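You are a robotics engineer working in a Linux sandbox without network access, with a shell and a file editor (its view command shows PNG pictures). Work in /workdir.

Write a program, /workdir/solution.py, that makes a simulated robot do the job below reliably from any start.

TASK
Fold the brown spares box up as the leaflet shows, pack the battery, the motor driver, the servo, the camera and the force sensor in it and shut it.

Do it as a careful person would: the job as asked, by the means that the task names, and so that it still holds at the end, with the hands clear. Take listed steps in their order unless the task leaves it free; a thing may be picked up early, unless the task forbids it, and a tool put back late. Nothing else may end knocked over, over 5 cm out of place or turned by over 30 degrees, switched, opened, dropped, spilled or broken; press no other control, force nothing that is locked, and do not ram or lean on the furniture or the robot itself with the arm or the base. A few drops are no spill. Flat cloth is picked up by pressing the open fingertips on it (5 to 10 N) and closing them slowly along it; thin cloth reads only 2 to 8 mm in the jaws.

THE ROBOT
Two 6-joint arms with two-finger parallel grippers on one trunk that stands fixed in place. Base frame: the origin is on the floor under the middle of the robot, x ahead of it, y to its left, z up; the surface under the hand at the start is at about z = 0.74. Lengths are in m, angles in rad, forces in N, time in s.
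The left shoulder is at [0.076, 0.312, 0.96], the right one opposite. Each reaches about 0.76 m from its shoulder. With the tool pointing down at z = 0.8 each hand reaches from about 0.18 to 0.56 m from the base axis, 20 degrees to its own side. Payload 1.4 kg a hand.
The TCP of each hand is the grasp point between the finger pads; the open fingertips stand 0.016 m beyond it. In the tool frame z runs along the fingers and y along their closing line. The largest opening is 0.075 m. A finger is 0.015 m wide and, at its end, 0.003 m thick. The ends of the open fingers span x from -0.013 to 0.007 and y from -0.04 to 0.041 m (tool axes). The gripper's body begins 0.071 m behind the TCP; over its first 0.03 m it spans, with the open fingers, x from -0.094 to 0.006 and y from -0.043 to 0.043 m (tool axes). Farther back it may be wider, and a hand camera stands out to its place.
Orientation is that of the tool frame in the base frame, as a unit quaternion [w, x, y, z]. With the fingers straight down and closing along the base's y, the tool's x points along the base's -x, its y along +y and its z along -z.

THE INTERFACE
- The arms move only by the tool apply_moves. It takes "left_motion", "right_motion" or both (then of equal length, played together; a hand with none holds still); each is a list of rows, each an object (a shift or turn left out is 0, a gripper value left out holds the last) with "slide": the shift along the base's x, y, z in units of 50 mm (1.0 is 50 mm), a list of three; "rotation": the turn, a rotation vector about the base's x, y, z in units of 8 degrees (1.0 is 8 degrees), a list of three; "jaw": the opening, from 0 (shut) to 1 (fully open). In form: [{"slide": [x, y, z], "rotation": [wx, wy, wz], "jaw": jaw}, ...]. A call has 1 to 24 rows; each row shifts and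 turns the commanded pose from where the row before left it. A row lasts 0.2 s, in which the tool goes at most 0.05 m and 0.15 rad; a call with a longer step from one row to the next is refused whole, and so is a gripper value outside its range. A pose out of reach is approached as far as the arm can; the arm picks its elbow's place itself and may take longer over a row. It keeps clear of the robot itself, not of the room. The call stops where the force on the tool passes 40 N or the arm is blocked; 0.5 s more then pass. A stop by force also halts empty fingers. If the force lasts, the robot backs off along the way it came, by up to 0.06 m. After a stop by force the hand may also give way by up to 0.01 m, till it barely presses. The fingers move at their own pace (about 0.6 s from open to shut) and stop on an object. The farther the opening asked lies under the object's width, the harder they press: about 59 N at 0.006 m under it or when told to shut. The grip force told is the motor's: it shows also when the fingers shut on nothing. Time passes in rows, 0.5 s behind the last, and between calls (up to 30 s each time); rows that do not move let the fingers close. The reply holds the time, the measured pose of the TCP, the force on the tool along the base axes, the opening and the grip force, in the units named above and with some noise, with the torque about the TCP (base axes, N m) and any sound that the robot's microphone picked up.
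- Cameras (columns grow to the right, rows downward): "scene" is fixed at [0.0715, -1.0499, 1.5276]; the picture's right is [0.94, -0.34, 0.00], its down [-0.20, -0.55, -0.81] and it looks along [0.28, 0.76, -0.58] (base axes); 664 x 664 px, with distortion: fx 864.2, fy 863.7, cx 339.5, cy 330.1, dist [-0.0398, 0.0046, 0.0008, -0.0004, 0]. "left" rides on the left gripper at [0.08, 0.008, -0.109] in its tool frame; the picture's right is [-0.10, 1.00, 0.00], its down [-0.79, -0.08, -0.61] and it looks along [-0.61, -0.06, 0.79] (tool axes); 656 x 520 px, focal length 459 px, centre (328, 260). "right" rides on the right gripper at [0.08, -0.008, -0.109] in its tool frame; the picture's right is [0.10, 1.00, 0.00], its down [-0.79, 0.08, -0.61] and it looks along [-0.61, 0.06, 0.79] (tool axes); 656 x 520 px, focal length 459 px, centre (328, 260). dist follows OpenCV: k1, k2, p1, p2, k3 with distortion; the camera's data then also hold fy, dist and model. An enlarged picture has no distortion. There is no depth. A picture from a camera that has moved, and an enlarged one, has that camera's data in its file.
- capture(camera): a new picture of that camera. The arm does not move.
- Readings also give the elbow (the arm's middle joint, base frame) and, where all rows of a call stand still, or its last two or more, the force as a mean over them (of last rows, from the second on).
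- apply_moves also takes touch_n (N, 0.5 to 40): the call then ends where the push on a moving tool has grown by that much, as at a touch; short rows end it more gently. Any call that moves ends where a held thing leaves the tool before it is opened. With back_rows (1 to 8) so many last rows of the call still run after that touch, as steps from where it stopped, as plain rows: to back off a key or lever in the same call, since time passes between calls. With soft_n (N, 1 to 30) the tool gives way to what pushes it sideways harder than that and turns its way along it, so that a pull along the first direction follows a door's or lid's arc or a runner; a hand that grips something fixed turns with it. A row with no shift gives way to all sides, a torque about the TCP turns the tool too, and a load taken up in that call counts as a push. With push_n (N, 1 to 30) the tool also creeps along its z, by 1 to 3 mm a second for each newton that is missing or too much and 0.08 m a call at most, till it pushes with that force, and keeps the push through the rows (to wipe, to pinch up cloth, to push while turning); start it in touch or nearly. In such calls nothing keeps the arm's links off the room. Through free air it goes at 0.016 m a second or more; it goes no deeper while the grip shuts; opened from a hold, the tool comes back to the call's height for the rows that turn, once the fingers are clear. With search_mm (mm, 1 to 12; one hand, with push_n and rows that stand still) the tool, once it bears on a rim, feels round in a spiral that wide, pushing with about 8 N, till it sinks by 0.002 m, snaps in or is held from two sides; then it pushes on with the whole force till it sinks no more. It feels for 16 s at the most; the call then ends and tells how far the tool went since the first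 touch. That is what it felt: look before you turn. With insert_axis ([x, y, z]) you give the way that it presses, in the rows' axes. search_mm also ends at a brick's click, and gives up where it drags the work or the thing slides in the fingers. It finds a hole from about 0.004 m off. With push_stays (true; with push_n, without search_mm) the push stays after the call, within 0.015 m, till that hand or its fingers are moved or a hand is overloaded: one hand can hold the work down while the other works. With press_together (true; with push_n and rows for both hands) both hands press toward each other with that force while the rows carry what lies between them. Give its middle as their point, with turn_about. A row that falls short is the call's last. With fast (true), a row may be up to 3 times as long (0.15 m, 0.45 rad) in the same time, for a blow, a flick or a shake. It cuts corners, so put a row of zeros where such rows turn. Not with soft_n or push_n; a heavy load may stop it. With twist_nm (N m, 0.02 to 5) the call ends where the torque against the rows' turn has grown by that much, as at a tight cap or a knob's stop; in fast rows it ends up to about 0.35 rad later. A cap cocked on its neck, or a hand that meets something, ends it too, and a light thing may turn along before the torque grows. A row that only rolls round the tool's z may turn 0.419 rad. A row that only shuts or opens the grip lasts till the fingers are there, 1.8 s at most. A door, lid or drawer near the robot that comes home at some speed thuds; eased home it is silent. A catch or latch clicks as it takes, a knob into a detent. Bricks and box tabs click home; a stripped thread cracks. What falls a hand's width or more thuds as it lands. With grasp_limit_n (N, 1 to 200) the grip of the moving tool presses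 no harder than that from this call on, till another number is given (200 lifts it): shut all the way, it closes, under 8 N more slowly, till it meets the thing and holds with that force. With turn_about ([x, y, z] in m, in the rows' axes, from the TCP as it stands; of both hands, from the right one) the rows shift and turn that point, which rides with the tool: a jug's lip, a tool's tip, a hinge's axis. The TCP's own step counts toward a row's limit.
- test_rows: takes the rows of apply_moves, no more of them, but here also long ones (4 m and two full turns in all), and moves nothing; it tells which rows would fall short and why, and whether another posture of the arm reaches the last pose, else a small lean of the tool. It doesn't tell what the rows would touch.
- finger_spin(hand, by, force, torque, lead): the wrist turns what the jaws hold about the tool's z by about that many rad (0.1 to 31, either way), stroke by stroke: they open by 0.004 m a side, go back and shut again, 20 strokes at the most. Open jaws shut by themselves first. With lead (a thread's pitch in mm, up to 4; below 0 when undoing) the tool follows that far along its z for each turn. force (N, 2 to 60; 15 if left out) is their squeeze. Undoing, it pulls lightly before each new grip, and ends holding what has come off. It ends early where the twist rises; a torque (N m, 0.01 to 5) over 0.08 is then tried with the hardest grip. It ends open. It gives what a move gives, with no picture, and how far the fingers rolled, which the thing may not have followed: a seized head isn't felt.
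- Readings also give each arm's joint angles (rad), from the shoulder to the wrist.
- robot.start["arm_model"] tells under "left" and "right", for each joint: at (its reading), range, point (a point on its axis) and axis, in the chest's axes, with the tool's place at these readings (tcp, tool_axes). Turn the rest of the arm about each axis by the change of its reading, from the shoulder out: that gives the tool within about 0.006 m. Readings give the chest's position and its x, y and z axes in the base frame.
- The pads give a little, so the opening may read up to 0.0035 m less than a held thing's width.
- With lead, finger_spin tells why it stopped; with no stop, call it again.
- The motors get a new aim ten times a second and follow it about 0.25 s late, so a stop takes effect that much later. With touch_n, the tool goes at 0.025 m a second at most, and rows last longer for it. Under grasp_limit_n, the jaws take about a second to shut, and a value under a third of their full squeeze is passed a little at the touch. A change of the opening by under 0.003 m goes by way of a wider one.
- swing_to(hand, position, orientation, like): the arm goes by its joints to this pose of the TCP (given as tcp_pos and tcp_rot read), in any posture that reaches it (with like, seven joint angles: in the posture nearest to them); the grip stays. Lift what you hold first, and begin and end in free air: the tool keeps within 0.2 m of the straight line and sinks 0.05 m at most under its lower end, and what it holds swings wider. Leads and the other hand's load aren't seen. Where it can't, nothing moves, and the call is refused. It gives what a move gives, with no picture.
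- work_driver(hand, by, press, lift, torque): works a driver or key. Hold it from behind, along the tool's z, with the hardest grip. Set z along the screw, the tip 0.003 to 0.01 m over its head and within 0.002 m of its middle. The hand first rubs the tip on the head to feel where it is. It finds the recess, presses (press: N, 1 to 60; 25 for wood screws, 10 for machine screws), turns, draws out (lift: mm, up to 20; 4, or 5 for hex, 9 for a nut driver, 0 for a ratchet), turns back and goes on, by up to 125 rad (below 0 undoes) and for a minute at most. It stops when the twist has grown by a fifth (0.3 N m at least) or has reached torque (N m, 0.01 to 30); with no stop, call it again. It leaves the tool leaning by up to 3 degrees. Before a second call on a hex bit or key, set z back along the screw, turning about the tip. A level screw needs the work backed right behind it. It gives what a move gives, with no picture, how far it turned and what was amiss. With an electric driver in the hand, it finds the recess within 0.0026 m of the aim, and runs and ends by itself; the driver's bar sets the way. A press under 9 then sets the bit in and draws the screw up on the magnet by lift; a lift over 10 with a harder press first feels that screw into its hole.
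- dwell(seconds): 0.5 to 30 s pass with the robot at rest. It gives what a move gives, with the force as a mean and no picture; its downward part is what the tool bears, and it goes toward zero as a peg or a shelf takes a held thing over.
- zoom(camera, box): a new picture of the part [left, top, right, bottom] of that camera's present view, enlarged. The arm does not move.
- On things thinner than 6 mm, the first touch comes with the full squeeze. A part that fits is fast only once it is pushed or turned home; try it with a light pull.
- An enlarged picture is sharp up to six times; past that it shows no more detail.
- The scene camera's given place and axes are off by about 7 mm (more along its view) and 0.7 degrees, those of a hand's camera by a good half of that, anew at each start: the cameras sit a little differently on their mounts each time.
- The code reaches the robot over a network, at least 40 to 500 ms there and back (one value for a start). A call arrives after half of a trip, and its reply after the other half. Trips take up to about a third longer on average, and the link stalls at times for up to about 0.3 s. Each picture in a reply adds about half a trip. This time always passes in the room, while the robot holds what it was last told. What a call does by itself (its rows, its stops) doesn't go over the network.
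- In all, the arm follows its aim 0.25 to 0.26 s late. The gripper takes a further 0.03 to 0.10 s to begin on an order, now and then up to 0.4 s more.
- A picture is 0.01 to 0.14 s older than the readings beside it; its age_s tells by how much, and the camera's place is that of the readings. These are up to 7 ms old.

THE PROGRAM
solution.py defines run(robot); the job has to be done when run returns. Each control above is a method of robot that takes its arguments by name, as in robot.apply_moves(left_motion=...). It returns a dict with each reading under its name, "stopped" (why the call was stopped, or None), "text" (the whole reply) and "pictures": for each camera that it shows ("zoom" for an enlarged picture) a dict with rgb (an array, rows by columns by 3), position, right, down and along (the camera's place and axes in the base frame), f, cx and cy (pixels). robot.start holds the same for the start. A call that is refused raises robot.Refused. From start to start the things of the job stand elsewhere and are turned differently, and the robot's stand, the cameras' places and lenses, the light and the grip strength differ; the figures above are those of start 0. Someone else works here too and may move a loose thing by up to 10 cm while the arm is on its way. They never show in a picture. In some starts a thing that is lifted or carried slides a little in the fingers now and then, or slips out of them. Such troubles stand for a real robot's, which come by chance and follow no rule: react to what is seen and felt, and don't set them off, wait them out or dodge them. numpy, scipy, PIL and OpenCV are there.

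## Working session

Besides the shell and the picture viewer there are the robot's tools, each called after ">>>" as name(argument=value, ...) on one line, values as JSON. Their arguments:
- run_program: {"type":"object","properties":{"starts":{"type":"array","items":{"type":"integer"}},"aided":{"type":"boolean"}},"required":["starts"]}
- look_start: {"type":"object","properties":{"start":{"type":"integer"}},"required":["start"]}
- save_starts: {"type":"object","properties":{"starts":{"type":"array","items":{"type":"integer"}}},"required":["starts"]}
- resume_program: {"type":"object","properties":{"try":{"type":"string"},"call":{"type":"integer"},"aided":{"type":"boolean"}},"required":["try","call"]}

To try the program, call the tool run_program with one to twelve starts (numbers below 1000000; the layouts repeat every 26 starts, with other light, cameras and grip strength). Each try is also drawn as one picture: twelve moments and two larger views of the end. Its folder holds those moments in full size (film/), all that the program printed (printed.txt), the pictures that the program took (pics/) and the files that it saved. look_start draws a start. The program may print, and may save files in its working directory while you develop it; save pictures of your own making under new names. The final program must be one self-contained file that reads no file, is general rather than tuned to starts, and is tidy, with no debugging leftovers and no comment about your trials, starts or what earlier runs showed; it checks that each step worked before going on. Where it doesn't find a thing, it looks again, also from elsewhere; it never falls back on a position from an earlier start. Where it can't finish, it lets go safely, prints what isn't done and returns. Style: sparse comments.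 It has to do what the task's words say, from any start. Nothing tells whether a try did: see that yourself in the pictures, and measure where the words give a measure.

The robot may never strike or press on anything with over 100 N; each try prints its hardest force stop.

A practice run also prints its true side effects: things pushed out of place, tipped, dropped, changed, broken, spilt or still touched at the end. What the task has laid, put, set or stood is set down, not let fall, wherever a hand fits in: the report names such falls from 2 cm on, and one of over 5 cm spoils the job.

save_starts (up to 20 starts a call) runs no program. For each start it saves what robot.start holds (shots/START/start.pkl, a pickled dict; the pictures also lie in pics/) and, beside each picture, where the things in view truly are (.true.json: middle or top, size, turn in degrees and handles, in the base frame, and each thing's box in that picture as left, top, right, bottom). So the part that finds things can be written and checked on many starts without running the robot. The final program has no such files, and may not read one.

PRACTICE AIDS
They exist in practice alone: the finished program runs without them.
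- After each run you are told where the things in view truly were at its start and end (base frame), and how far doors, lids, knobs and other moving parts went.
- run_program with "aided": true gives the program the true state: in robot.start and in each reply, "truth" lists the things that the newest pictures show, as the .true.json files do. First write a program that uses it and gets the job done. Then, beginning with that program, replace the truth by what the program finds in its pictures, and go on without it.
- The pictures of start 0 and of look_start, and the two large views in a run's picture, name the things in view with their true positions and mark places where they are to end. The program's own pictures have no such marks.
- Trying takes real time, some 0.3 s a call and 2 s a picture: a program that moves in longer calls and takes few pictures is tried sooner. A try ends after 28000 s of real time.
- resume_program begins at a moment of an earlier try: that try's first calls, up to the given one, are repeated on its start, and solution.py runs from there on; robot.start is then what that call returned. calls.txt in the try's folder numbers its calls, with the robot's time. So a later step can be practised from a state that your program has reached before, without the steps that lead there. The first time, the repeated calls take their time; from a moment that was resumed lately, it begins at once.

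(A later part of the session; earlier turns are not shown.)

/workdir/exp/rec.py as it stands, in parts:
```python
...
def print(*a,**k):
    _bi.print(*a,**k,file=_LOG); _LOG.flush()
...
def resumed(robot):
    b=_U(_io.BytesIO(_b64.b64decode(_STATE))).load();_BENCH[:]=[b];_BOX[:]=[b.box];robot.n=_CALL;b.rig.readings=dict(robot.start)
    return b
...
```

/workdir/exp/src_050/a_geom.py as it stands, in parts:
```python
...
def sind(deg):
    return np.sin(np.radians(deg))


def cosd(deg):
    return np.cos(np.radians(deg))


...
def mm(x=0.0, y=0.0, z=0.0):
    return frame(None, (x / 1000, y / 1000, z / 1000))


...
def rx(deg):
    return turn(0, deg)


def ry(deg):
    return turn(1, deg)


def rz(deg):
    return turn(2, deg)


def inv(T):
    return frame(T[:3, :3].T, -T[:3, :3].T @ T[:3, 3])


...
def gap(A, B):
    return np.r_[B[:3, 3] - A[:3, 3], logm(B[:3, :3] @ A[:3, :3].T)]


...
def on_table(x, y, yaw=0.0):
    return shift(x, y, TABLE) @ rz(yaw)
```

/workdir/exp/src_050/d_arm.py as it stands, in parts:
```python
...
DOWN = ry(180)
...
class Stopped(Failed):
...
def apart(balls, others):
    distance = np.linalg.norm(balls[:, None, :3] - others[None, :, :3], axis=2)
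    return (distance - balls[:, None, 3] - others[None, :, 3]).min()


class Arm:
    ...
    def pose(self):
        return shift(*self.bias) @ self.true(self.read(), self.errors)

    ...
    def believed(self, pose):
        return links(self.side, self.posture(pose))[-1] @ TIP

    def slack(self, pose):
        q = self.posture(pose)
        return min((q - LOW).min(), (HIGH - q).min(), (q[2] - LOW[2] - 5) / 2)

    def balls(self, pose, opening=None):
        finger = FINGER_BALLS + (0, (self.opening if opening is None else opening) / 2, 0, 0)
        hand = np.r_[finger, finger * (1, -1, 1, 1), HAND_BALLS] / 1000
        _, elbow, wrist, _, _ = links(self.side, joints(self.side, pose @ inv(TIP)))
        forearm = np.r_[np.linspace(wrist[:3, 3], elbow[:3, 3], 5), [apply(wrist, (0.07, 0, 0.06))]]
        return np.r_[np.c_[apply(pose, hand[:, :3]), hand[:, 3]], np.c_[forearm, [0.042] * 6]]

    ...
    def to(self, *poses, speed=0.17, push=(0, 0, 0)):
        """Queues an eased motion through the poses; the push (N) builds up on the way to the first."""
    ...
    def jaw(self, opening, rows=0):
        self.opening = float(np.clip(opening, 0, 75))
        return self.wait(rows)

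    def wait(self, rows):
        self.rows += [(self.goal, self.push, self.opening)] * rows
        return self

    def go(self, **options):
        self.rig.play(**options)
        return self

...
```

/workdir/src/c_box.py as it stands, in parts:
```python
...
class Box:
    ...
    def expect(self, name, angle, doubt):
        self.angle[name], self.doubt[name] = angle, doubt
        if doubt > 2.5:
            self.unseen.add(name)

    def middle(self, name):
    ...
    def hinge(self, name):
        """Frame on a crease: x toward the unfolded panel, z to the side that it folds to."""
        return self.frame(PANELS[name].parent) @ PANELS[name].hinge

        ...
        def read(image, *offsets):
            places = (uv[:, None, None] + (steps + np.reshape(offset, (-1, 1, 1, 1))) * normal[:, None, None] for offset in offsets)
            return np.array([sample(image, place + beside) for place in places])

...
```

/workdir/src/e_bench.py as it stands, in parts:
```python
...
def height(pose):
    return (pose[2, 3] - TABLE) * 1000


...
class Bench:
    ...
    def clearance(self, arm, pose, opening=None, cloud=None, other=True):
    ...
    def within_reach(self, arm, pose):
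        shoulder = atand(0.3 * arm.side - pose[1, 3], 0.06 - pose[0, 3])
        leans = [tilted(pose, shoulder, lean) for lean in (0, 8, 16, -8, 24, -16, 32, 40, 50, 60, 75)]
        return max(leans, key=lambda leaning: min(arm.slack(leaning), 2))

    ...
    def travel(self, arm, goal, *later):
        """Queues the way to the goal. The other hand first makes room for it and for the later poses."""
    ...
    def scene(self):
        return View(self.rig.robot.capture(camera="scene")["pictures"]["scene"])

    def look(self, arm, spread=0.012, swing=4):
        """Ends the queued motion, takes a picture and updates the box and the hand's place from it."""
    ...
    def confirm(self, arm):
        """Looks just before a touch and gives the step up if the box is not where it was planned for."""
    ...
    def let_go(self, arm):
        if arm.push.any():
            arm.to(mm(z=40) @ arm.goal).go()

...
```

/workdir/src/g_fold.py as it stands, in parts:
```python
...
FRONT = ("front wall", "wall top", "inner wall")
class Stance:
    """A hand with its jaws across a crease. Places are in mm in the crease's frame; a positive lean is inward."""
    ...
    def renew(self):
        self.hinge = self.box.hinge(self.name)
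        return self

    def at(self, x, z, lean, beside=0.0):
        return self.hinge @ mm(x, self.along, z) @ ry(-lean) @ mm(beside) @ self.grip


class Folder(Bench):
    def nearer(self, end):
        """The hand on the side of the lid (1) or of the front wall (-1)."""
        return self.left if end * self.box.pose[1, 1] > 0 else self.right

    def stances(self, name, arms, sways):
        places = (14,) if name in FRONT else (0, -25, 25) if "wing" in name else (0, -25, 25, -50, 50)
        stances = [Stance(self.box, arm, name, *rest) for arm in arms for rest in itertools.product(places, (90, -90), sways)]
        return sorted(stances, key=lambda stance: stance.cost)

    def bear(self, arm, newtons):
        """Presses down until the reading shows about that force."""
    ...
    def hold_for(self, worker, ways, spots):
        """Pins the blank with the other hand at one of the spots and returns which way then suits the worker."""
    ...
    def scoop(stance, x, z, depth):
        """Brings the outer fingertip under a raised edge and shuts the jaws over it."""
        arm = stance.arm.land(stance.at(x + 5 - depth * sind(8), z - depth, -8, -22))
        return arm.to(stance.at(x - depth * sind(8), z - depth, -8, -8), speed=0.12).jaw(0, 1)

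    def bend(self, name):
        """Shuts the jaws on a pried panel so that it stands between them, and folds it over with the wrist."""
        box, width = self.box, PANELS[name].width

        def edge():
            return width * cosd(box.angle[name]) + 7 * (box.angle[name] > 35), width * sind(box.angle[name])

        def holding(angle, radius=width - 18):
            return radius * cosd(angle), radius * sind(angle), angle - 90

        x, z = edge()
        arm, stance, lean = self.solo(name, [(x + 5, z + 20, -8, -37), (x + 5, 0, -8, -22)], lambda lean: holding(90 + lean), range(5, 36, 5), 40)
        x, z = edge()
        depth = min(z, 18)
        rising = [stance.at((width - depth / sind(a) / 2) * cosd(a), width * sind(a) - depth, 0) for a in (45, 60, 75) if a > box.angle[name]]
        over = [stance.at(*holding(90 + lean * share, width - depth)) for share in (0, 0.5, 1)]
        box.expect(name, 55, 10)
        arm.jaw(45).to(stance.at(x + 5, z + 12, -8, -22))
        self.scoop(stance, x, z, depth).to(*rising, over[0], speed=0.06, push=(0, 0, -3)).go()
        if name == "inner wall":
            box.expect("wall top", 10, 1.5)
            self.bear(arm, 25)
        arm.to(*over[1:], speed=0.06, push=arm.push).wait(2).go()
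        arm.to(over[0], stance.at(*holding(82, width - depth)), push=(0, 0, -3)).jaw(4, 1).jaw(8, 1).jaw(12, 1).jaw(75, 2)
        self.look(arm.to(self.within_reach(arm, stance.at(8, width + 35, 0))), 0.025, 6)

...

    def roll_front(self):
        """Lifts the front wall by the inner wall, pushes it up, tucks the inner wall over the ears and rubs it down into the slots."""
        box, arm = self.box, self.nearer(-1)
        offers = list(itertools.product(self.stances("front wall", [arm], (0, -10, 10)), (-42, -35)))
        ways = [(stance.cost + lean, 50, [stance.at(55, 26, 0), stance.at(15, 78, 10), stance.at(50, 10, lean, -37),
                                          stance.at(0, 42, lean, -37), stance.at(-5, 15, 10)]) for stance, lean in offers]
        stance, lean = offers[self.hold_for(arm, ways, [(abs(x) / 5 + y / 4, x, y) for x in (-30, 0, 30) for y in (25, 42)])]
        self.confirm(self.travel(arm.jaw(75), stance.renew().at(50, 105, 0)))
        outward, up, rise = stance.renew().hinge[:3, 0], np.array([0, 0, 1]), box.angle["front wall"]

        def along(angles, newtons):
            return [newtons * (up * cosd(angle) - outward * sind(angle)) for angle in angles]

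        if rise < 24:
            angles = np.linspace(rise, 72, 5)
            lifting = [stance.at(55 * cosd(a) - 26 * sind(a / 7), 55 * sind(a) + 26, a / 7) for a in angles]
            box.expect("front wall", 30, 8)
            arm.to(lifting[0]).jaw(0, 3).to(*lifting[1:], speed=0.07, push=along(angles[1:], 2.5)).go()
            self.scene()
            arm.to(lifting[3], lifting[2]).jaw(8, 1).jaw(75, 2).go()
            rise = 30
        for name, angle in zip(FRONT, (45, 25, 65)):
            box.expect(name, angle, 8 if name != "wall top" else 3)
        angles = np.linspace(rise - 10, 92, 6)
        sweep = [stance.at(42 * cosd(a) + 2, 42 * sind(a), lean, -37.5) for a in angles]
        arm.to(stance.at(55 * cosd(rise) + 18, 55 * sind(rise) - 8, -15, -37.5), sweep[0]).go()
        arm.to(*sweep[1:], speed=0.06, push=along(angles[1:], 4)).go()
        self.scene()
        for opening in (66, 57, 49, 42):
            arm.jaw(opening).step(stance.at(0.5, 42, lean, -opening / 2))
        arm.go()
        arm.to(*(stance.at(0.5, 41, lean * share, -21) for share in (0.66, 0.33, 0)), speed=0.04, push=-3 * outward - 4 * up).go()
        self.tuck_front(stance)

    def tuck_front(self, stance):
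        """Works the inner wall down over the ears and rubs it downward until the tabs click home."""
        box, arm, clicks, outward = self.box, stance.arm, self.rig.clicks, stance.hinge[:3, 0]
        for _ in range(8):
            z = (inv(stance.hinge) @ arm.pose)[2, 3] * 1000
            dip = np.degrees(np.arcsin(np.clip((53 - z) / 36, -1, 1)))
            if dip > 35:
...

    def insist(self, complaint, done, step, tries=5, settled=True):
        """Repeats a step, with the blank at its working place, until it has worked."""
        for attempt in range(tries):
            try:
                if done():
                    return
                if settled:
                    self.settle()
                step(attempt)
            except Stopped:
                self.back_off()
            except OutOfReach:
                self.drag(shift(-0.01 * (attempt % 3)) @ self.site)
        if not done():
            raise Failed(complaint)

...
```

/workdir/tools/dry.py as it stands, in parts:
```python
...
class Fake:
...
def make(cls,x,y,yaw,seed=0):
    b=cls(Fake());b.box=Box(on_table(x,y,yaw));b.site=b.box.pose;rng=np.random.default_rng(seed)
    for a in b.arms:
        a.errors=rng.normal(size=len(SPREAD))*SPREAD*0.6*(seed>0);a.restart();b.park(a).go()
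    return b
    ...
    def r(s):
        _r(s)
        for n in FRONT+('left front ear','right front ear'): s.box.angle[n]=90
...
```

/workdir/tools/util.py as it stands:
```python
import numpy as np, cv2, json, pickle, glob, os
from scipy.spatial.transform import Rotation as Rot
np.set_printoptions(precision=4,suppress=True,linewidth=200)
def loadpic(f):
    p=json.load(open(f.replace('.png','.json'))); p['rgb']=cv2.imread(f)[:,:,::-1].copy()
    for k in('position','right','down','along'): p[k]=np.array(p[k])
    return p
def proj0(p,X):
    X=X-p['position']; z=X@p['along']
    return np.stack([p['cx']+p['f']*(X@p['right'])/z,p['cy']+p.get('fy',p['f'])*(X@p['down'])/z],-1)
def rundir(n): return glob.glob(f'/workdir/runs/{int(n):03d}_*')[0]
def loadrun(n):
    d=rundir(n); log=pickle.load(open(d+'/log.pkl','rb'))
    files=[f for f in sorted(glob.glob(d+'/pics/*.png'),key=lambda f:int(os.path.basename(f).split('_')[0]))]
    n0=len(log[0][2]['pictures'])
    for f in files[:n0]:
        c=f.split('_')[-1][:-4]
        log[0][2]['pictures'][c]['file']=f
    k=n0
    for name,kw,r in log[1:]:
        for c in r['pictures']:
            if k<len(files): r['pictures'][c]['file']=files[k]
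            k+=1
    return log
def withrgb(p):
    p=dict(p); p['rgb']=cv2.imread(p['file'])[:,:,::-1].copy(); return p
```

>>> resume_program(try="053_start7", call=224, aided=true)

```text
start 7: the program ran to its end; ended at 482 s after 18 calls; force stops 0; side effects: none; picture: runs/054_start7/film.png
truly, at the start (base frame, m): brown spares box middle [0.429, -0.003, 0.741], turned 4.0 degrees; battery middle [0.605, 0.455, 0.749], turned 95.0 degrees; brown spares box inside top [0.428, -0.001, 0.743], turned 4.0 degrees; motor driver middle [0.534, 0.351, 0.749], turned -92.0 degrees; servo middle [0.293, -0.195, 0.75], turned -96.0 degrees; camera middle [0.519, -0.249, 0.75], turned -110.0 degrees; force sensor middle [0.336, 0.433, 0.749], turned -4.0 degrees; brown spares box left lid wing middle [0.309, 0.209, 0.741], turned to 0.0 degrees (shut 90.0, open 0.0); brown spares box lid middle [0.415, 0.213, 0.741], turned to 0.0 degrees (shut 90.0, open 0.0); brown spares box left back ear middle [0.306, 0.099, 0.741], turned to 0.0 degrees (shut 90.0, open 0.0); brown spares box lid flap middle [0.408, 0.313, 0.741], turned to 0.0 degrees (shut 90.0, open 0.0); brown spares box back wall middle [0.421, 0.107, 0.741], turned to -0.0 degrees (shut 90.0, open 0.0); brown spares box right lid wing middle [0.52, 0.223, 0.741], turned to 0.0 degrees (shut 90.0, open 0.0); brown spares box left side middle [0.313, -0.011, 0.741], turned to 0.0 degrees (shut 90.0, open 0.0); brown spares box right back ear middle [0.537, 0.114, 0.741], turned to 0.0 degrees (shut 90.0, open 0.0); top tool chest drawer middle [0.611, -0.7, 0.872], slid to 0.0 (shut 0.0, open 0.375)
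truly, at the end (base frame, m): brown spares box middle [0.373, 0.02, 0.741], turned 0.0 degrees; battery middle [0.605, 0.455, 0.749], turned 95.0 degrees; brown spares box inside top [0.373, 0.021, 0.743], turned 0.0 degrees; motor driver middle [0.534, 0.351, 0.749], turned -92.0 degrees; servo middle [0.293, -0.2, 0.75], turned -102.0 degrees; camera middle [0.519, -0.249, 0.75], turned -110.0 degrees; force sensor middle [0.336, 0.433, 0.749], turned -4.0 degrees; brown spares box inner wall middle [0.374, -0.08, 0.798], turned to 72.9 degrees (shut 90.0, open 0.0); brown spares box left front ear middle [0.309, -0.068, 0.768], turned to 82.7 degrees (shut 90.0, open 0.0); brown spares box wall top middle [0.374, -0.099, 0.782], turned to 23.2 degrees (shut 90.0, open 0.0); brown spares box front wall middle [0.374, -0.082, 0.76], turned to 50.1 degrees (shut 90.0, open 0.0); brown spares box left side middle [0.279, 0.019, 0.766], turned to 84.6 degrees (shut 90.0, open 0.0); brown spares box right front ear middle [0.438, -0.066, 0.767], turned to 84.3 degrees (shut 90.0, open 0.0); brown spares box right side middle [0.466, 0.02, 0.766], turned to 86.5 degrees (shut 90.0, open 0.0); brown spares box lid flap middle [0.371, 0.337, 0.742], turned to 0.0 degrees (shut 90.0, open 0.0); brown spares box left back ear middle [0.304, 0.11, 0.768], turned to 74.1 degrees (shut 90.0, open 0.0)
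truly, parts that move: brown spares box left lid wing turns from 90 (shut) to 0 (open) degrees: 0 at the start, 0 to 0.3 on the way, 0.3 at the end; brown spares box lid turns from 90 (shut) to 0 (open) degrees: 0 at the start, 0 to 0 on the way, -0 at the end; brown spares box left back ear turns from 90 (shut) to 0 (open) degrees: 0 at the start, 0 to 75.4 on the way, 74.1 at the end; brown spares box lid flap turns from 90 (shut) to 0 (open) degrees: 0 at the start, 0 to 0 on the way, 0 at the end; brown spares box back wall turns from 90 (shut) to 0 (open) degrees: -0 at the start, -0 to 0.3 on the way, 0 at the end; brown spares box right lid wing turns from 90 (shut) to 0 (open) degrees: 0 at the start, 0 to 0 on the way, 0 at the end; brown spares box left side turns from 90 (shut) to 0 (open) degrees: 0 at the start, 0 to 87 on the way, 84.6 at the end; brown spares box right back ear turns from 90 (shut) to 0 (open) degrees: 0 at the start, 0 to 76.4 on the way, 76 at the end
```

```bash
cd /workdir; ./lg 054 200 | cut -c1-190; ls runs/054*/pics | grep png | tr '\n' ' '
```

```text
#225 t457 r -14,-66,47 d -0,0,5 F 1,-4,16 w43.1 | box 374,21,1 iw=85 wt=11 fw=91 lbe=75 lfe=94 ls=79 rfe=94 rbe=76
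#226 t458 r -14,-66,41 d 0,2,2 F 0,-2,7 w42.3 | box 374,21,1 iw=96 wt=16 lfe=92 ls=81 rfe=92
#227 t459 r -14,-68,31 d -0,4,5 F 3,-2,14 w39.4 | box 374,21,1 iw=102
#228 t460 r -14,-70,26 d -1,4,6 F 3,-1,17 w36.7 | box 374,21,1 iw=107 wt=19 fw=90 lfe=91 ls=83 rfe=91
#229 t461 r -14,-77,25 d -1,5,7 F 7,-1,14 w27.3 | box 374,21,1 iw=114 wt=23 ls=84
#230 t463 r -14,-81,25 d -2,7,7 F 3,1,9 w25.6 | box 374,20,1 wt=26 ls=85
#232 t464 r -14,-81,11 d -3,8,4 F 1,-0,22 w25.7 | box 374,20,1 iw=118 wt=36 ls=86 rfe=90 rs=86
#233 t466 r -14,-81,11 d -0,6,-9 F 3,1,21 w23.4 | box 374,20,1 iw=123 ls=87 rs=87
#234 t467 r -14,-81,11 d -1,7,-8 F 5,-2,15 w25.4 | box 374,20,1 wt=34
#235 t468 r -14,-81,11 d -1,6,-6 F 6,-4,20 w30.6 | box 374,20,1 iw=124 wt=32
#236 t472 r -14,-86,96 d -0,0,-1 F 0,1,-2 w75.1 | box 379,15,1 iw=73 wt=23 fw=50 ls=85 rfe=84
#236 t472 | box 379,15,1
  #237 fit 166/267 box 382,32,2.7 cam -0,0,0,1,-1,-0 fw=30~1(50) wt=25~3(23) iw=98~3(73) rfe=64~1(84) ls=81~1(85)
  #237 fit 168/271 box 384,33,2.7 cam -0,0,2,2,-3,-0 fw=29~1(50) wt=25~3(23) iw=101~3(73) rfe=64~1(84) ls=81~1(85)
  #237 fit 140/177 box 382,23,2.8 cam 0,0,-1,-1,0,-0 fw=50~2(50) wt=14~7(23) iw=82~7(73) rs=84~1(87) rfe=64~10(84) rbe=79~2(76) ls=80~10(85) lfe=74~10 lbe=76~10(75)
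#238 t477 l -34,48,43 d -1,-2,-0 F -1,0,-2 w75.0 | box 373,20,0 lbe=74
#239 t480 l -65,351,200 d 1,2,-2 F 1,0,-2 w75.0 | box 373,20,0
#240 t482 r -67,-115,117 d -0,1,1 F 4,-0,-0 w75.1 | box 373,20,0
  #241 fit 263/295 box 376,28,2.2 cam 0,0,1,-4,7,-0 wt=16~3(23) iw=80~3(73) rfe=64~1(84) lfe=75~1(83)
[np.float64(50.25051317346384), np.float64(15.570614115037344), np.float64(79.6181086613939)]
279_scene.png 285_right.png 289_right.png 290_scene.png 
```

```bash
cd /workdir && cat > exp/f7.py <<'E'
def run(robot):
    b=resumed(robot);a=b.right
    st=min(b.stances('front wall',[a],(0,-10,10)),key=lambda s:np.linalg.norm(gap(s.at(.5,41,0,-21),a.goal)))
    try:
        a.jaw(0).to(st.at(0,24,0,-9),speed=0.03,push=(0,0,-12)).wait(3).go(grasp_limit_n=25)
        a.to(st.at(0,24,0,-6),speed=0.03,push=(0,0,-12)).wait(3).go(grasp_limit_n=200)
        b.scene()
        for lim,lean,f in ((200,0,25),(200,8,20),(200,-8,20),(200,8,20),(15,3,20),(15,3,30),(15,10,20),(15,17,20),(8,10,10)):
            if b.rig.clicks==0:
                z=(inv(st.hinge)@a.pose)[2,3]*1000
                print(lim,lean,f)
                a.to(st.at(-3.5-z*sind(lean)*0,max(z,10),lean),push=(0,0,-f),speed=0.03).wait(1).go(grasp_limit_n=lim)
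        b.scene()
        a.to(st.at(-3.5,20,0)).jaw(40,2)
        b.look(a.to(b.within_reach(a,st.at(0,95,0))).jaw(75,1).go(grasp_limit_n=200))
    except Failed as e: print('FAILED',e)
    b.scene()
E
./mk f7 054_start7 229
```

```text
(no output)
```

>>> resume_program(try="054_start7", call=229, aided=true)

```text
start 7: the program ran to its end; ended at 477 s after 15 calls; force stops 1, the hardest at 40 N; side effects: spares is still touched; spares front is still touched; spares inner is still touched; picture: runs/055_start7/film.png
truly, at the start (base frame, m): brown spares box middle [0.429, -0.003, 0.741], turned 4.0 degrees; battery middle [0.605, 0.455, 0.749], turned 95.0 degrees; brown spares box inside top [0.428, -0.001, 0.743], turned 4.0 degrees; motor driver middle [0.534, 0.351, 0.749], turned -92.0 degrees; servo middle [0.293, -0.195, 0.75], turned -96.0 degrees; camera middle [0.519, -0.249, 0.75], turned -110.0 degrees; force sensor middle [0.336, 0.433, 0.749], turned -4.0 degrees; brown spares box left lid wing middle [0.309, 0.209, 0.741], turned to 0.0 degrees (shut 90.0, open 0.0); brown spares box lid middle [0.415, 0.213, 0.741], turned to 0.0 degrees (shut 90.0, open 0.0); brown spares box left back ear middle [0.306, 0.099, 0.741], turned to 0.0 degrees (shut 90.0, open 0.0); brown spares box lid flap middle [0.408, 0.313, 0.741], turned to 0.0 degrees (shut 90.0, open 0.0); brown spares box back wall middle [0.421, 0.107, 0.741], turned to -0.0 degrees (shut 90.0, open 0.0); brown spares box right lid wing middle [0.52, 0.223, 0.741], turned to 0.0 degrees (shut 90.0, open 0.0); brown spares box left side middle [0.313, -0.011, 0.741], turned to 0.0 degrees (shut 90.0, open 0.0); brown spares box right back ear middle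 [0.537, 0.114, 0.741], turned to 0.0 degrees (shut 90.0, open 0.0); top tool chest drawer middle [0.611, -0.7, 0.872], slid to 0.0 (shut 0.0, open 0.375)
truly, at the end (base frame, m): brown spares box middle [0.378, 0.022, 0.742], turned 2.0 degrees; battery middle [0.605, 0.455, 0.749], turned 95.0 degrees; brown spares box inside top [0.378, 0.024, 0.744], turned 2.0 degrees; motor driver middle [0.534, 0.351, 0.749], turned -92.0 degrees; camera middle [0.519, -0.249, 0.75], turned -110.0 degrees; force sensor middle [0.336, 0.433, 0.749], turned -4.0 degrees; brown spares box front wall middle [0.381, -0.064, 0.768], turned to 90.6 degrees (shut 90.0, open 0.0); brown spares box inner wall middle [0.381, -0.058, 0.771], turned to 120.8 degrees (shut 90.0, open 0.0); brown spares box wall top middle [0.381, -0.06, 0.793], turned to 58.6 degrees (shut 90.0, open 0.0); brown spares box left front ear middle [0.318, -0.063, 0.768], turned to 90.0 degrees (shut 90.0, open 0.0); brown spares box left back ear middle [0.308, 0.11, 0.766], turned to 75.2 degrees (shut 90.0, open 0.0); brown spares box left side middle [0.286, 0.019, 0.767], turned to 87.9 degrees (shut 90.0, open 0.0); brown spares box back wall middle [0.374, 0.133, 0.741], turned to 0.8 degrees (shut 90.0, open 0.0); brown spares box right front ear middle [0.444, -0.058, 0.769], turned to 90.0 degrees (shut 90.0, open 0.0); brown spares box right back ear middle [0.441, 0.115, 0.766], turned to 76.1 degrees (shut 90.0, open 0.0); brown spares box right side middle [0.47, 0.026, 0.767], turned to 87.9 degrees (shut 90.0, open 0.0)
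truly, parts that move: brown spares box left lid wing turns from 90 (shut) to 0 (open) degrees: 0 at the start, 0 to 0 on the way, 0 at the end; brown spares box lid turns from 90 (shut) to 0 (open) degrees: 0 at the start, 0 to 0 on the way, 0 at the end; brown spares box left back ear turns from 90 (shut) to 0 (open) degrees: 0 at the start, 0 to 75.2 on the way, 75.2 at the end; brown spares box lid flap turns from 90 (shut) to 0 (open) degrees: 0 at the start, 0 to 0 on the way, 0 at the end; brown spares box back wall turns from 90 (shut) to 0 (open) degrees: -0 at the start, -0 to 0.8 on the way, 0.8 at the end; brown spares box right lid wing turns from 90 (shut) to 0 (open) degrees: 0 at the start, 0 to 0 on the way, 0 at the end; brown spares box left side turns from 90 (shut) to 0 (open) degrees: 0 at the start, 0 to 88 on the way, 87.9 at the end; brown spares box right back ear turns from 90 (shut) to 0 (open) degrees: 0 at the start, 0 to 76.1 on the way, 76.1 at the end
```

```bash
cd /workdir; ./lg 055 200 | cut -c1-190; ls runs/055*/pics | grep png | tr '\n' ' '
```

```text
#230 t463 r -14,-77,25 d -1,4,2 F 2,-0,20 w23.5 | box 374,20,1 iw=116 wt=30 fw=89 lbe=75 lfe=90 ls=85 rfe=90 rbe=76
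#231 t464 r -14,-80,25 d -1,0,0 F 2,-1,18 w8.5 | box 374,20,1 iw=125 wt=52 fw=91 ls=87
200 0 25
#233 t466 r -14,-83,26 d -3,-0,-3 F 2,0,29 w7.9 | box 374,20,1 iw=122 wt=57 rs=88
200 8 20
#234 t467 r -14,-83,22 d -3,2,1 F 2,-5,29 w9.4 | box 374,20,1 iw=120 wt=59
200 -8 20
#235 t468 r -14,-83,23 d -2,-0,-1 F 5,5,26 w10.1 | box 374,20,0 wt=56
200 8 20
#236 t470 r -14,-83,22 d -2,2,0 F 1,-9,24 w9.5 | box 374,20,0 iw=119 wt=60
15 3 20
#237 t471 r -14,-83,22 d -2,2,-4 F 1,-1,19 w9.3 | box 374,20,0
15 3 30
#238 t472 r -14,-83,18 d -2,2,-12 F -1,-1,20 w9.5 | box 374,20,0
15 10 20
#239 t473 r -14,-83,11 d -2,1,-6 F 5,-2,17 w13.0 | box 374,20,0
15 17 20
#240 t475 r -14,-83,11 d -3,-0,-7 F 7,-3,16 w17.6 | box 374,20,0
8 10 10
   !! 241 ['stopped in row 2 (right hand): the held thing left the tool; the commanded pose is now the measured one']
#241 t476 r -14,-83,11 d -3,-2,-5 F 1,-2,2 w13.8 | box 375,20,0
   !! 243 ['stopped in row 3 (left hand): the force on the tool passed its limit at 40 N (the readings are from after the stop); the commanded pose is now the measured one']
#243 t477 r -12,-80,7 d 0,0,0 F -4,-8,3 w9.0 | box 378,22,2/tilt1 iw=121 wt=59
FAILED stopped in row 3 (left hand): the force on the tool passed its limit at 40 N (the readings are from after the stop); the commanded pose is now the measured one
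282_scene.png 292_scene.png 294_scene.png 
```

```bash
cd /workdir && cat tools/dev.py && cat > tools/t_press.py <<'E'
from dry import *
b=make(Folder,0.378,0.0,0)
for n,a in dict(zip(FRONT,(90,58,121))).items(): b.box.angle[n]=a
for s in('left','right'):
    b.box.angle[s+' side']=88;b.box.angle[s+' front ear']=90;b.box.angle[s+' back ear']=75
A,B=b.right,b.left
cloud=b.box.cloud(without=FRONT+('left front ear','right front ear'))
for along in (14,-20,-45,45):
 for flip in (90,-90):
  st=Stance(b.box,A,'front wall',along,flip,0);pa=st.at(-3,24,0)
  if A.slack(pa)<2: continue
  ba=A.balls(A.believed(pa),10);res=[]
  for x,yaw,lean,side in itertools.product((-75,-55,55,75),range(0,360,30),(0,15,30,40),(0,-15,15,-30,30)):
    p=b.box.pose@mm(x,-81,54)@ry(side)@rx(-lean)@rz(yaw)@DOWN
    if B.slack(p)>3 and b.clearance(B,p,0,cloud,False)>0.003:
        res.append((round(apart(ba,B.balls(B.believed(p),0))*1e3),x,yaw,lean,side,round(B.slack(p))))
  res.sort(reverse=True)
  print(along,flip,(inv(b.box.pose)@pa)[:3,3].round(3),(inv(b.box.pose)@pa)[:3,0].round(1),res[:3],[r for r in res if r[2] in(90,270)][:4],[r for r in res if r[2] in(90,270) and r[4]==0][:2])
E
cd tools && ../py t_press.py 2>&1 | tail -20 || true; cd ..; ./py tools/t_press.py
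```

```text
import sys; sys.path.insert(0,'/workdir/tools')
from util import *
exec(''.join(open(f).read() for f in sorted(glob.glob('/workdir/src/[a-z]_*.py'))))
def overlay(box,view,scale=1.0):
    im=cv2.resize(np.clip(view.rgb*np.where(view.free,1.15,0.7)[...,None],0,255).astype(np.uint8)[:,:,::-1],None,fx=scale,fy=scale).copy()
    o,p,uv,n,band,backed=box.edges(view)
    if len(o):
        c=box.contrast(view,uv,n,band,backed,2).max(1)
        for q,k,b in zip(uv,c,backed): cv2.circle(im,tuple(((q*scale-.5)*8).astype(int)),10,((0,255,0) if not b else (255,200,0)) if k>0.13 else (0,0,255),-1,cv2.LINE_AA,3)
    return im
def grid(ims,cols,f='/workdir/v/a.png'):
    ims=list(ims)
    while len(ims)%cols: ims.append(ims[0]*0)
    cv2.imwrite(f,np.vstack([np.hstack(ims[i:i+cols]) for i in range(0,len(ims),cols)]))
def tname(n): return n[17:].replace('lid wing','wing').replace('lid flap','flap')
def shot(s):
    st=pickle.load(open(f'/workdir/shots/{s}/start.pkl','rb'));T={}
    for f in glob.glob(f'/workdir/shots/{s}/pics/*.true.json'):
        for t in json.load(open(f))['things']: T[t['name']]=t
    return st,T
def readpose(r,h):
    w=list(r[h+'_tcp_rot']);return frame(Rot.from_quat(w[1:]+w[:1]).as_matrix(),r[h+'_tcp_pos'])
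def loaddir(d):
    log=pickle.load(open(d+'/log.pkl','rb'))
    files=sorted(glob.glob(d+'/pics/*.png'),key=lambda f:int(os.path.basename(f).split('_')[0]))
    k=len(log[0][2]['pictures'])
    for f in files[:k]: log[0][2]['pictures'][f.split('_')[-1][:-4]]['file']=f
    for name,kw,r in log[1:]:
        for c in r['pictures']:
            if k<len(files): r['pictures'][c]['file']=files[k]
            k+=1
    return log
class Replay:
    Refused=KeyError
    def __init__(s,d): s.log=loaddir(d);s.i=0;s.start=s.get(0)
    def get(s,i): r=dict(s.log[i][2]);r['pictures']={c:withrgb(p) for c,p in r['pictures'].items()};return r
    def __getattr__(s,n):
        def g(**k):
            s.i+=1
            while s.log[s.i][0]!=n: s.i+=1
            return s.get(s.i)
        return g
14 90 [-0.014 -0.083  0.025] [-1.  0. -0.] [(33, -75, 60, 40, -15, 12), (33, -75, 60, 40, -30, 17), (24, -55, 60, 40, -30, 19)] [(-10, -55, 270, 40, 0, 38), (-10, -75, 270, 40, -15, 45), (-12, -75, 270, 30, -15, 41), (-12, -75, 270, 0, -15, 20)] [(-10, -55, 270, 40, 0, 38), (-18, -75, 270, 40, 0, 40)]
-20 90 [ 0.02  -0.083  0.025] [-1.  0. -0.] [(35, -75, 210, 40, -30, 20), (34, -75, 60, 40, 0, 9), (34, -75, 60, 40, -30, 17)] [(10, -75, 270, 40, -30, 43), (7, -75, 270, 30, -30, 45), (1, -75, 270, 0, -30, 25), (-3, -75, 270, 15, -30, 36)] [(-12, -75, 270, 40, 0, 40), (-15, -75, 270, 30, 0, 35)]
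-45 90 [ 0.045 -0.083  0.025] [-1.  0. -0.] [(54, -75, 210, 40, -30, 20), (43, -75, 240, 40, -30, 40), (43, -75, 60, 40, -30, 17)] [(33, -75, 270, 40, -30, 43), (27, -75, 270, 30, -30, 45), (24, -75, 270, 0, -30, 25), (22, -75, 270, 15, -30, 36)] [(-15, -55, 270, 40, 0, 38), (-17, -75, 270, 40, 0, 40)]
45 90 [-0.045 -0.083  0.025] [-1.  0. -0.] [(16, 55, 0, 40, 15, 9), (14, -75, 60, 30, -30, 14), (13, -75, 60, 40, -30, 17)] [(-9, -75, 270, 0, -30, 25), (-13, -55, 270, 0, -30, 24), (-15, -55, 270, 40, -15, 44), (-15, -75, 270, 40, -30, 43)] [(-16, -75, 270, 40, 0, 40), (-25, -75, 270, 15, 0, 25)]
14 90 [-0.014 -0.083  0.025] [-1.  0. -0.] [(33, -75, 60, 40, -15, 12), (33, -75, 60, 40, -30, 17), (24, -55, 60, 40, -30, 19)] [(-10, -55, 270, 40, 0, 38), (-10, -75, 270, 40, -15, 45), (-12, -75, 270, 30, -15, 41), (-12, -75, 270, 0, -15, 20)] [(-10, -55, 270, 40, 0, 38), (-18, -75, 270, 40, 0, 40)]
-20 90 [ 0.02  -0.083  0.025] [-1.  0. -0.] [(35, -75, 210, 40, -30, 20), (34, -75, 60, 40, 0, 9), (34, -75, 60, 40, -30, 17)] [(10, -75, 270, 40, -30, 43), (7, -75, 270, 30, -30, 45), (1, -75, 270, 0, -30, 25), (-3, -75, 270, 15, -30, 36)] [(-12, -75, 270, 40, 0, 40), (-15, -75, 270, 30, 0, 35)]
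-45 90 [ 0.045 -0.083  0.025] [-1.  0. -0.] [(54, -75, 210, 40, -30, 20), (43, -75, 240, 40, -30, 40), (43, -75, 60, 40, -30, 17)] [(33, -75, 270, 40, -30, 43), (27, -75, 270, 30, -30, 45), (24, -75, 270, 0, -30, 25), (22, -75, 270, 15, -30, 36)] [(-15, -55, 270, 40, 0, 38), (-17, -75, 270, 40, 0, 40)]
45 90 [-0.045 -0.083  0.025] [-1.  0. -0.] [(16, 55, 0, 40, 15, 9), (14, -75, 60, 30, -30, 14), (13, -75, 60, 40, -30, 17)] [(-9, -75, 270, 0, -30, 25), (-13, -55, 270, 0, -30, 24), (-15, -55, 270, 40, -15, 44), (-15, -75, 270, 40, -30, 43)] [(-16, -75, 270, 40, 0, 40), (-25, -75, 270, 15, 0, 25)]
```

```bash
cd /workdir && ./py <<'E'
import cv2,numpy as np
a=cv2.imread('runs/055_start7/pics/282_scene.png');b=cv2.imread('runs/054_start7/pics/290_scene.png');c=cv2.imread('runs/053_start7/pics/265_scene.png')
cv2.imwrite('v/a.png',np.hstack([cv2.resize(i[150:450,200:470],None,fx=2.2,fy=2.2,interpolation=cv2.INTER_CUBIC) for i in (a,b)])*1.0**1*1.5)
E
```

```text
[ WARN:0@0.074] global loadsave.cpp:1063 imwrite_ Unsupported depth image for selected encoder is fallbacked to CV_8U.
```

View /workdir/v/a.png

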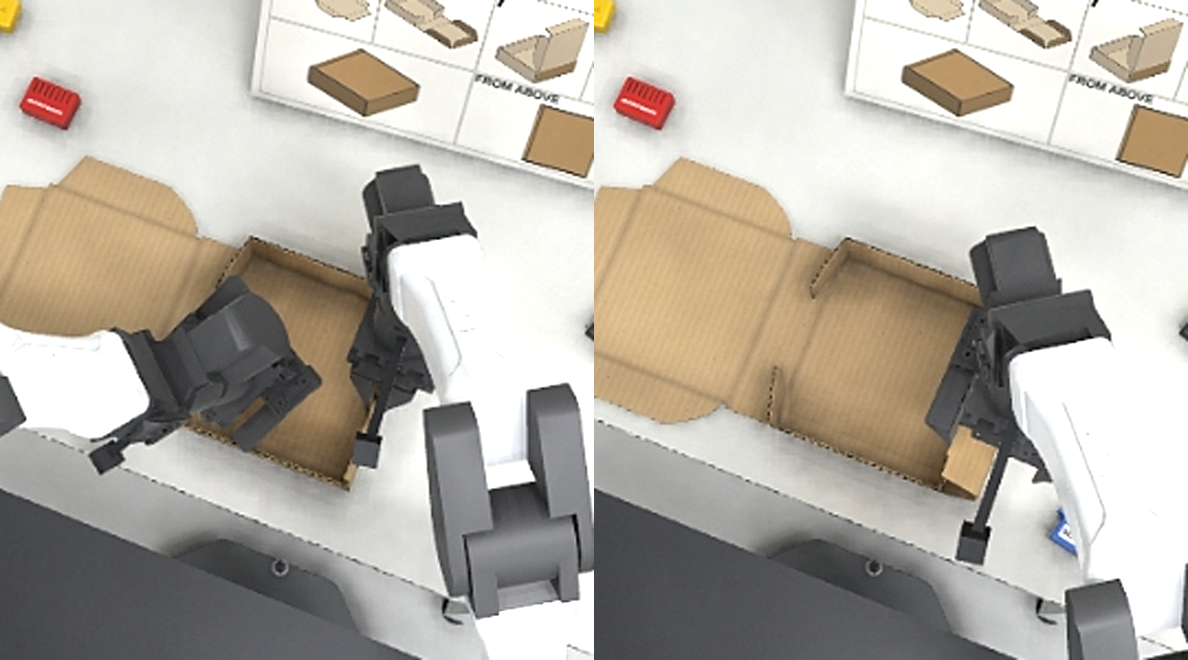

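```bash
cd /workdir && cat > exp/f7.py <<'E'
def run(robot):
    b=resumed(robot);a=b.right
    st=min(b.stances('front wall',[a],(0,-10,10)),key=lambda s:np.linalg.norm(gap(s.at(.5,41,0,-21),a.goal)))
    try:
        a.jaw(0).to(st.at(0,24,0,-6),speed=0.03,push=(0,0,-12)).wait(3).go(grasp_limit_n=200)
        a.to(st.at(-4,24,0)).jaw(13,2).go()
        st.along*=48/14
        P=lambda z,s: st.at(-4,z,0)@ry(s)
        print([(s,round(a.slack(P(20,s)))) for s in (0,15,22,26,30,34)],height(P(20,28)@mm(-94,0,-87)))
        a.to(P(24,0),speed=0.05).go()
        a.to(P(24,15),P(24,28),speed=0.05).go()
        a.jaw(0,3).go(grasp_limit_n=10)
        for f in (15,25,30):
            if b.rig.clicks==0:
                a.to(P(14,28),push=(0,0,-f),speed=0.03).wait(1).go()
        if b.rig.clicks==0: a.wait(3).go(grasp_limit_n=25)
        b.scene()
        a.to(P(22,28)).jaw(40,2)
        b.look(a.to(b.within_reach(a,st.at(0,95,0))).jaw(75,1).go(grasp_limit_n=200))
    except Failed as e: print('FAILED',e)
    b.scene()
E
./py <<'E'
import sys;sys.path.insert(0,'tools')
from dev import *
print((DOWN@ry(28)@mm(-94,0,-87))[:3,3])
E
./mk f7 054_start7 229
```

```text
[0.1238 0.     0.0327]
```

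>>> resume_program(try="054_start7", call=229, aided=true)

```text
start 7: the program ran to its end; ended at 472 s after 7 calls; force stops 0; side effects: spares is still touched; spares front is still touched; spares inner is still touched; spares roll is still touched; picture: runs/056_start7/film.png
truly, at the start (base frame, m): brown spares box middle [0.429, -0.003, 0.741], turned 4.0 degrees; battery middle [0.605, 0.455, 0.749], turned 95.0 degrees; brown spares box inside top [0.428, -0.001, 0.743], turned 4.0 degrees; motor driver middle [0.534, 0.351, 0.749], turned -92.0 degrees; servo middle [0.293, -0.195, 0.75], turned -96.0 degrees; camera middle [0.519, -0.249, 0.75], turned -110.0 degrees; force sensor middle [0.336, 0.433, 0.749], turned -4.0 degrees; brown spares box left lid wing middle [0.309, 0.209, 0.741], turned to 0.0 degrees (shut 90.0, open 0.0); brown spares box lid middle [0.415, 0.213, 0.741], turned to 0.0 degrees (shut 90.0, open 0.0); brown spares box left back ear middle [0.306, 0.099, 0.741], turned to 0.0 degrees (shut 90.0, open 0.0); brown spares box lid flap middle [0.408, 0.313, 0.741], turned to 0.0 degrees (shut 90.0, open 0.0); brown spares box back wall middle [0.421, 0.107, 0.741], turned to -0.0 degrees (shut 90.0, open 0.0); brown spares box right lid wing middle [0.52, 0.223, 0.741], turned to 0.0 degrees (shut 90.0, open 0.0); brown spares box left side middle [0.313, -0.011, 0.741], turned to 0.0 degrees (shut 90.0, open 0.0); brown spares box right back ear middle [0.537, 0.114, 0.741], turned to 0.0 degrees (shut 90.0, open 0.0); top tool chest drawer middle [0.611, -0.7, 0.872], slid to 0.0 (shut 0.0, open 0.375)
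truly, at the end (base frame, m): brown spares box middle [0.383, 0.014, 0.741], turned -1.0 degrees; battery middle [0.605, 0.455, 0.749], turned 95.0 degrees; brown spares box inside top [0.383, 0.016, 0.743], turned -1.0 degrees; motor driver middle [0.534, 0.351, 0.749], turned -92.0 degrees; servo middle [0.293, -0.2, 0.75], turned -102.0 degrees; camera middle [0.519, -0.249, 0.75], turned -110.0 degrees; force sensor middle [0.336, 0.433, 0.749], turned -4.0 degrees; brown spares box inner wall middle [0.381, -0.063, 0.771], turned to 122.9 degrees (shut 90.0, open 0.0); brown spares box wall top middle [0.381, -0.07, 0.792], turned to 47.2 degrees (shut 90.0, open 0.0); brown spares box front wall middle [0.381, -0.073, 0.766], turned to 90.5 degrees (shut 90.0, open 0.0); brown spares box left back ear middle [0.319, 0.106, 0.766], turned to 75.2 degrees (shut 90.0, open 0.0); brown spares box left side middle [0.29, 0.016, 0.766], turned to 88.0 degrees (shut 90.0, open 0.0); brown spares box back wall middle [0.385, 0.125, 0.741], turned to 0.1 degrees (shut 90.0, open 0.0); brown spares box right front ear middle [0.444, -0.071, 0.767], turned to 89.9 degrees (shut 90.0, open 0.0); brown spares box right back ear middle [0.451, 0.102, 0.766], turned to 76.0 degrees (shut 90.0, open 0.0); brown spares box right side middle [0.475, 0.012, 0.766], turned to 87.6 degrees (shut 90.0, open 0.0)
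truly, parts that move: brown spares box left lid wing turns from 90 (shut) to 0 (open) degrees: 0 at the start, 0 to 0 on the way, 0 at the end; brown spares box lid turns from 90 (shut) to 0 (open) degrees: 0 at the start, -0.3 to 0 on the way, -0.1 at the end; brown spares box left back ear turns from 90 (shut) to 0 (open) degrees: 0 at the start, 0 to 75.2 on the way, 75.2 at the end; brown spares box lid flap turns from 90 (shut) to 0 (open) degrees: 0 at the start, 0 to 0 on the way, 0 at the end; brown spares box back wall turns from 90 (shut) to 0 (open) degrees: -0 at the start, -0 to 0.4 on the way, 0.1 at the end; brown spares box right lid wing turns from 90 (shut) to 0 (open) degrees: 0 at the start, 0 to 0 on the way, 0 at the end; brown spares box left side turns from 90 (shut) to 0 (open) degrees: 0 at the start, 0 to 88 on the way, 88 at the end; brown spares box right back ear turns from 90 (shut) to 0 (open) degrees: 0 at the start, 0 to 76.1 on the way, 76 at the end
```

```bash
cd /workdir; ./lg 056 200 | cut -c1-190; ls runs/056*/pics | grep png | tr '\n' ' '
```

```text
#230 t463 r -14,-80,25 d -1,4,5 F 3,-1,24 w18.7 | box 374,20,1 iw=117 wt=33 fw=90 lbe=75 ls=86 rfe=90 rbe=76 rs=86
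#231 t466 r -14,-82,25 d -1,3,2 F -3,-1,3 w14.2 | box 374,20,0 iw=127 wt=37 fw=90 ls=87 rs=87
[(0, 25), (15, 8), (22, -4), (26, -13), (30, -26), (34, -29)] 32.1847568831729
   !! 232 ['stopped in row 3 (right hand): the held thing left the tool; the commanded pose is now the measured one']
#233 t468 r -48,-82,25 d 26,4,-1 F 6,-2,9 w13.3 | box 379,22,1 iw=124 wt=44
   !! 234 ['stopped in row 5 (right hand): the held thing left the tool; the commanded pose is now the measured one']
#234 t470 r -48,-82,25 d 21,-3,-3 F 5,-0,8 w14.2 LIM-19 | box 383,14,-1
   !! 235 ['right hand out of reach, approached as far as the arm can: row 1 (row 1: joint 4 at its end (1 is at the shoulder); short by 0.048 m and 0.105 rad)']
#235 t471 r -25,-84,23 d 0,0,0 F 1,-1,13 w13.0 LIM-1 | box 383,14,-1 iw=123 wt=47
FAILED an arm fell short
287_scene.png 
```

```bash
cd /workdir && cp -r src exp/src_056 && ./py <<'E'
s=open('src/g_fold.py').read()
old=s[s.index("    def roll_front(self"):s.index("    def insist(self")]
new='''    def roll_front(self):
        """Breaks the front wall's crease by lifting it at the inner wall, then sweeps the inner wall over the ears."""
        box, arm, up = self.box, self.nearer(-1), np.array([0, 0, 1])

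        def spot(angles, radius, off=0):
            a = np.cumsum(angles)
            return (48, 6.9, radius) @ cosd(a) + off * sind(a[2]), (48, 6.9, radius) @ sind(a) - off * cosd(a[2])

        def along(way, newtons):
            return [newtons * (up * cosd(angles[0]) - stance.hinge[:3, 0] * sind(angles[0])) for angles in way]

        now = [box.angle[name] for name in FRONT]
        stances = self.stances("front wall", [arm], (0, -10, 10))
        ways = [(stance.cost, 50, [stance.at(85, 5, -8), stance.at(90, 50, -30), stance.at(15, 90, 0), stance.at(-20, 50, 0), stance.at(-5, 15, 12)])
                for stance in stances]
        stance = stances[self.hold_for(arm, ways, [(abs(x) / 5 + y / 4, x, y) for x in (-30, 0, 30) for y in (25, 42)])]
        x, z = spot(now, 46)
        self.confirm(self.travel(arm.jaw(75), stance.renew().at(x + 5, z + 20, -8, -37)))
        stance.renew()
        now = [box.angle[name] for name in FRONT]
        for name, angle in zip(FRONT, (45, 40, 40)):
            box.expect(name, angle, 10)
        if now[0] < 25:
            x, z = spot(now, 46)
            depth, way = min(z, 18), [(0, 20, 25), (4, 28, 28), (13, 31, 31), (28, 31, 31), (55, 17, 18), (86, 2, 2)]
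            way = [angles for angles in way if spot(angles, 46)[1] > z]
            lifting = [stance.at(*np.subtract(spot(angles, 46), (depth / 2 * cosd(sum(angles)) / sind(sum(angles)), depth)), 0) for angles in way]
            arm.jaw(45).to(stance.at(x + 5, z + 12, -8, -22))
            self.scoop(stance, x, z, depth).to(*lifting[:-2], speed=0.06).go()
            arm.to(*lifting[-2:], speed=0.07, push=along(way[-2:], 3)).wait(2).go()
            arm.jaw(50).to(stance.at(45, 92, -10), stance.at(98, 88, -20)).go()
            now = (40, 12, 12)
        else:
            arm.jaw(50).to(stance.at(x + 14, z + 14, -20, 25))
        way = np.maximum([(55, 14, 14), (72, 17, 16), (89, 21, 18), (91, 36, 26), (91, 50, 32)], now)
        arm.to(stance.at(*spot(now, 33, 14), -30, 25)).go()
        for angles, push in zip(way, along(way, 3)):
            arm.to(stance.at(*spot(angles, 34, 3), -30, 25), speed=0.06, push=push).go()
        self.tuck_front(stance)

    def tuck_front(self, stance):
        """Works the inner wall down over the ears, easing off to let them slip forward, until the tabs click home."""
        box, arm, clicks, outward = self.box, stance.arm, self.rig.clicks, stance.hinge[:3, 0]
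        arm.jaw(42).to(stance.at(1, 40, -22, -21), speed=0.05, push=-3 * outward).go()
        last = np.inf
        for _ in range(14):
            z = (inv(stance.hinge) @ arm.pose)[2, 3] * 1000
            dip = np.degrees(np.arcsin(np.clip((51 - z) / 36, -1, 1)))
            if dip > 35:
                break
            if z > last - 2:
                arm.jaw(42).to(stance.at(1, 42, -28, -21), speed=0.08, push=-3 * outward).go()
                last = np.inf
            else:
                opening, last = 9 + 34 * cosd(dip + 14), z
                arm.jaw(opening).to(stance.at(1, min(z - 11, 40), 0, -opening / 2), speed=0.04, push=(0, 0, -5) - 2 * outward).go()
        else:
            raise Stopped("the inner wall sticks on the ears")
        arm.jaw(22).to(stance.at(0, 20, 3, -11), speed=0.03, push=(0, 0, -3)).go()
        arm.jaw(0).to(stance.at(-8.5, 15, 6, 6), speed=0.03).wait(3).go(grasp_limit_n=15)
        for lean, force in ((10, 20), (10, 200), (17, 200), (24, 200)):
            if self.rig.clicks == clicks:
                arm.to(stance.at(-8, 12, lean, (5 + 20 * sind(lean)) / cosd(lean)), push=(0, 0, -8)).go(grasp_limit_n=force)
        if self.rig.clicks > clicks:
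            for name in (*FRONT, "left front ear", "right front ear", "left side", "right side"):
                box.expect(name, 90, 2)
        arm.jaw(40).to(stance.at(-3.5, 24, 0))
        self.look(arm.to(self.within_reach(arm, stance.at(0, 95, 0))).jaw(75, 1).go(grasp_limit_n=200))

'''
s=s.replace(old,new)
s=s.replace('''        if name == "inner wall":
            box.expect("wall top", 10, 1.5)
            self.bear(arm, 25)
''','')
open('src/g_fold.py','w').write(s)
s=open('src/c_box.py').read()
s=s.replace('''        if doubt > 2.5:
            self.unseen.add(name)
''','''        (self.unseen.add if doubt > 2.5 else self.unseen.discard)(name)
''')
open('src/c_box.py','w').write(s)
open('exp/f6.py','w').write('''def run(robot):
    b=resumed(robot);b.box.angle['wall top']=0;b.box.doubt['wall top']=0.1;b.box.expect('inner wall',16,6);b.look(b.left);b.site=on_table(0.378,0.02,0)
    try:
        b.roll_front()
        b.let_go(b.left)
    except Failed as e: print('FAILED',e)
    b.scene()
''')
E
./mk f6 050_start7 198
```

```text
(no output)
```

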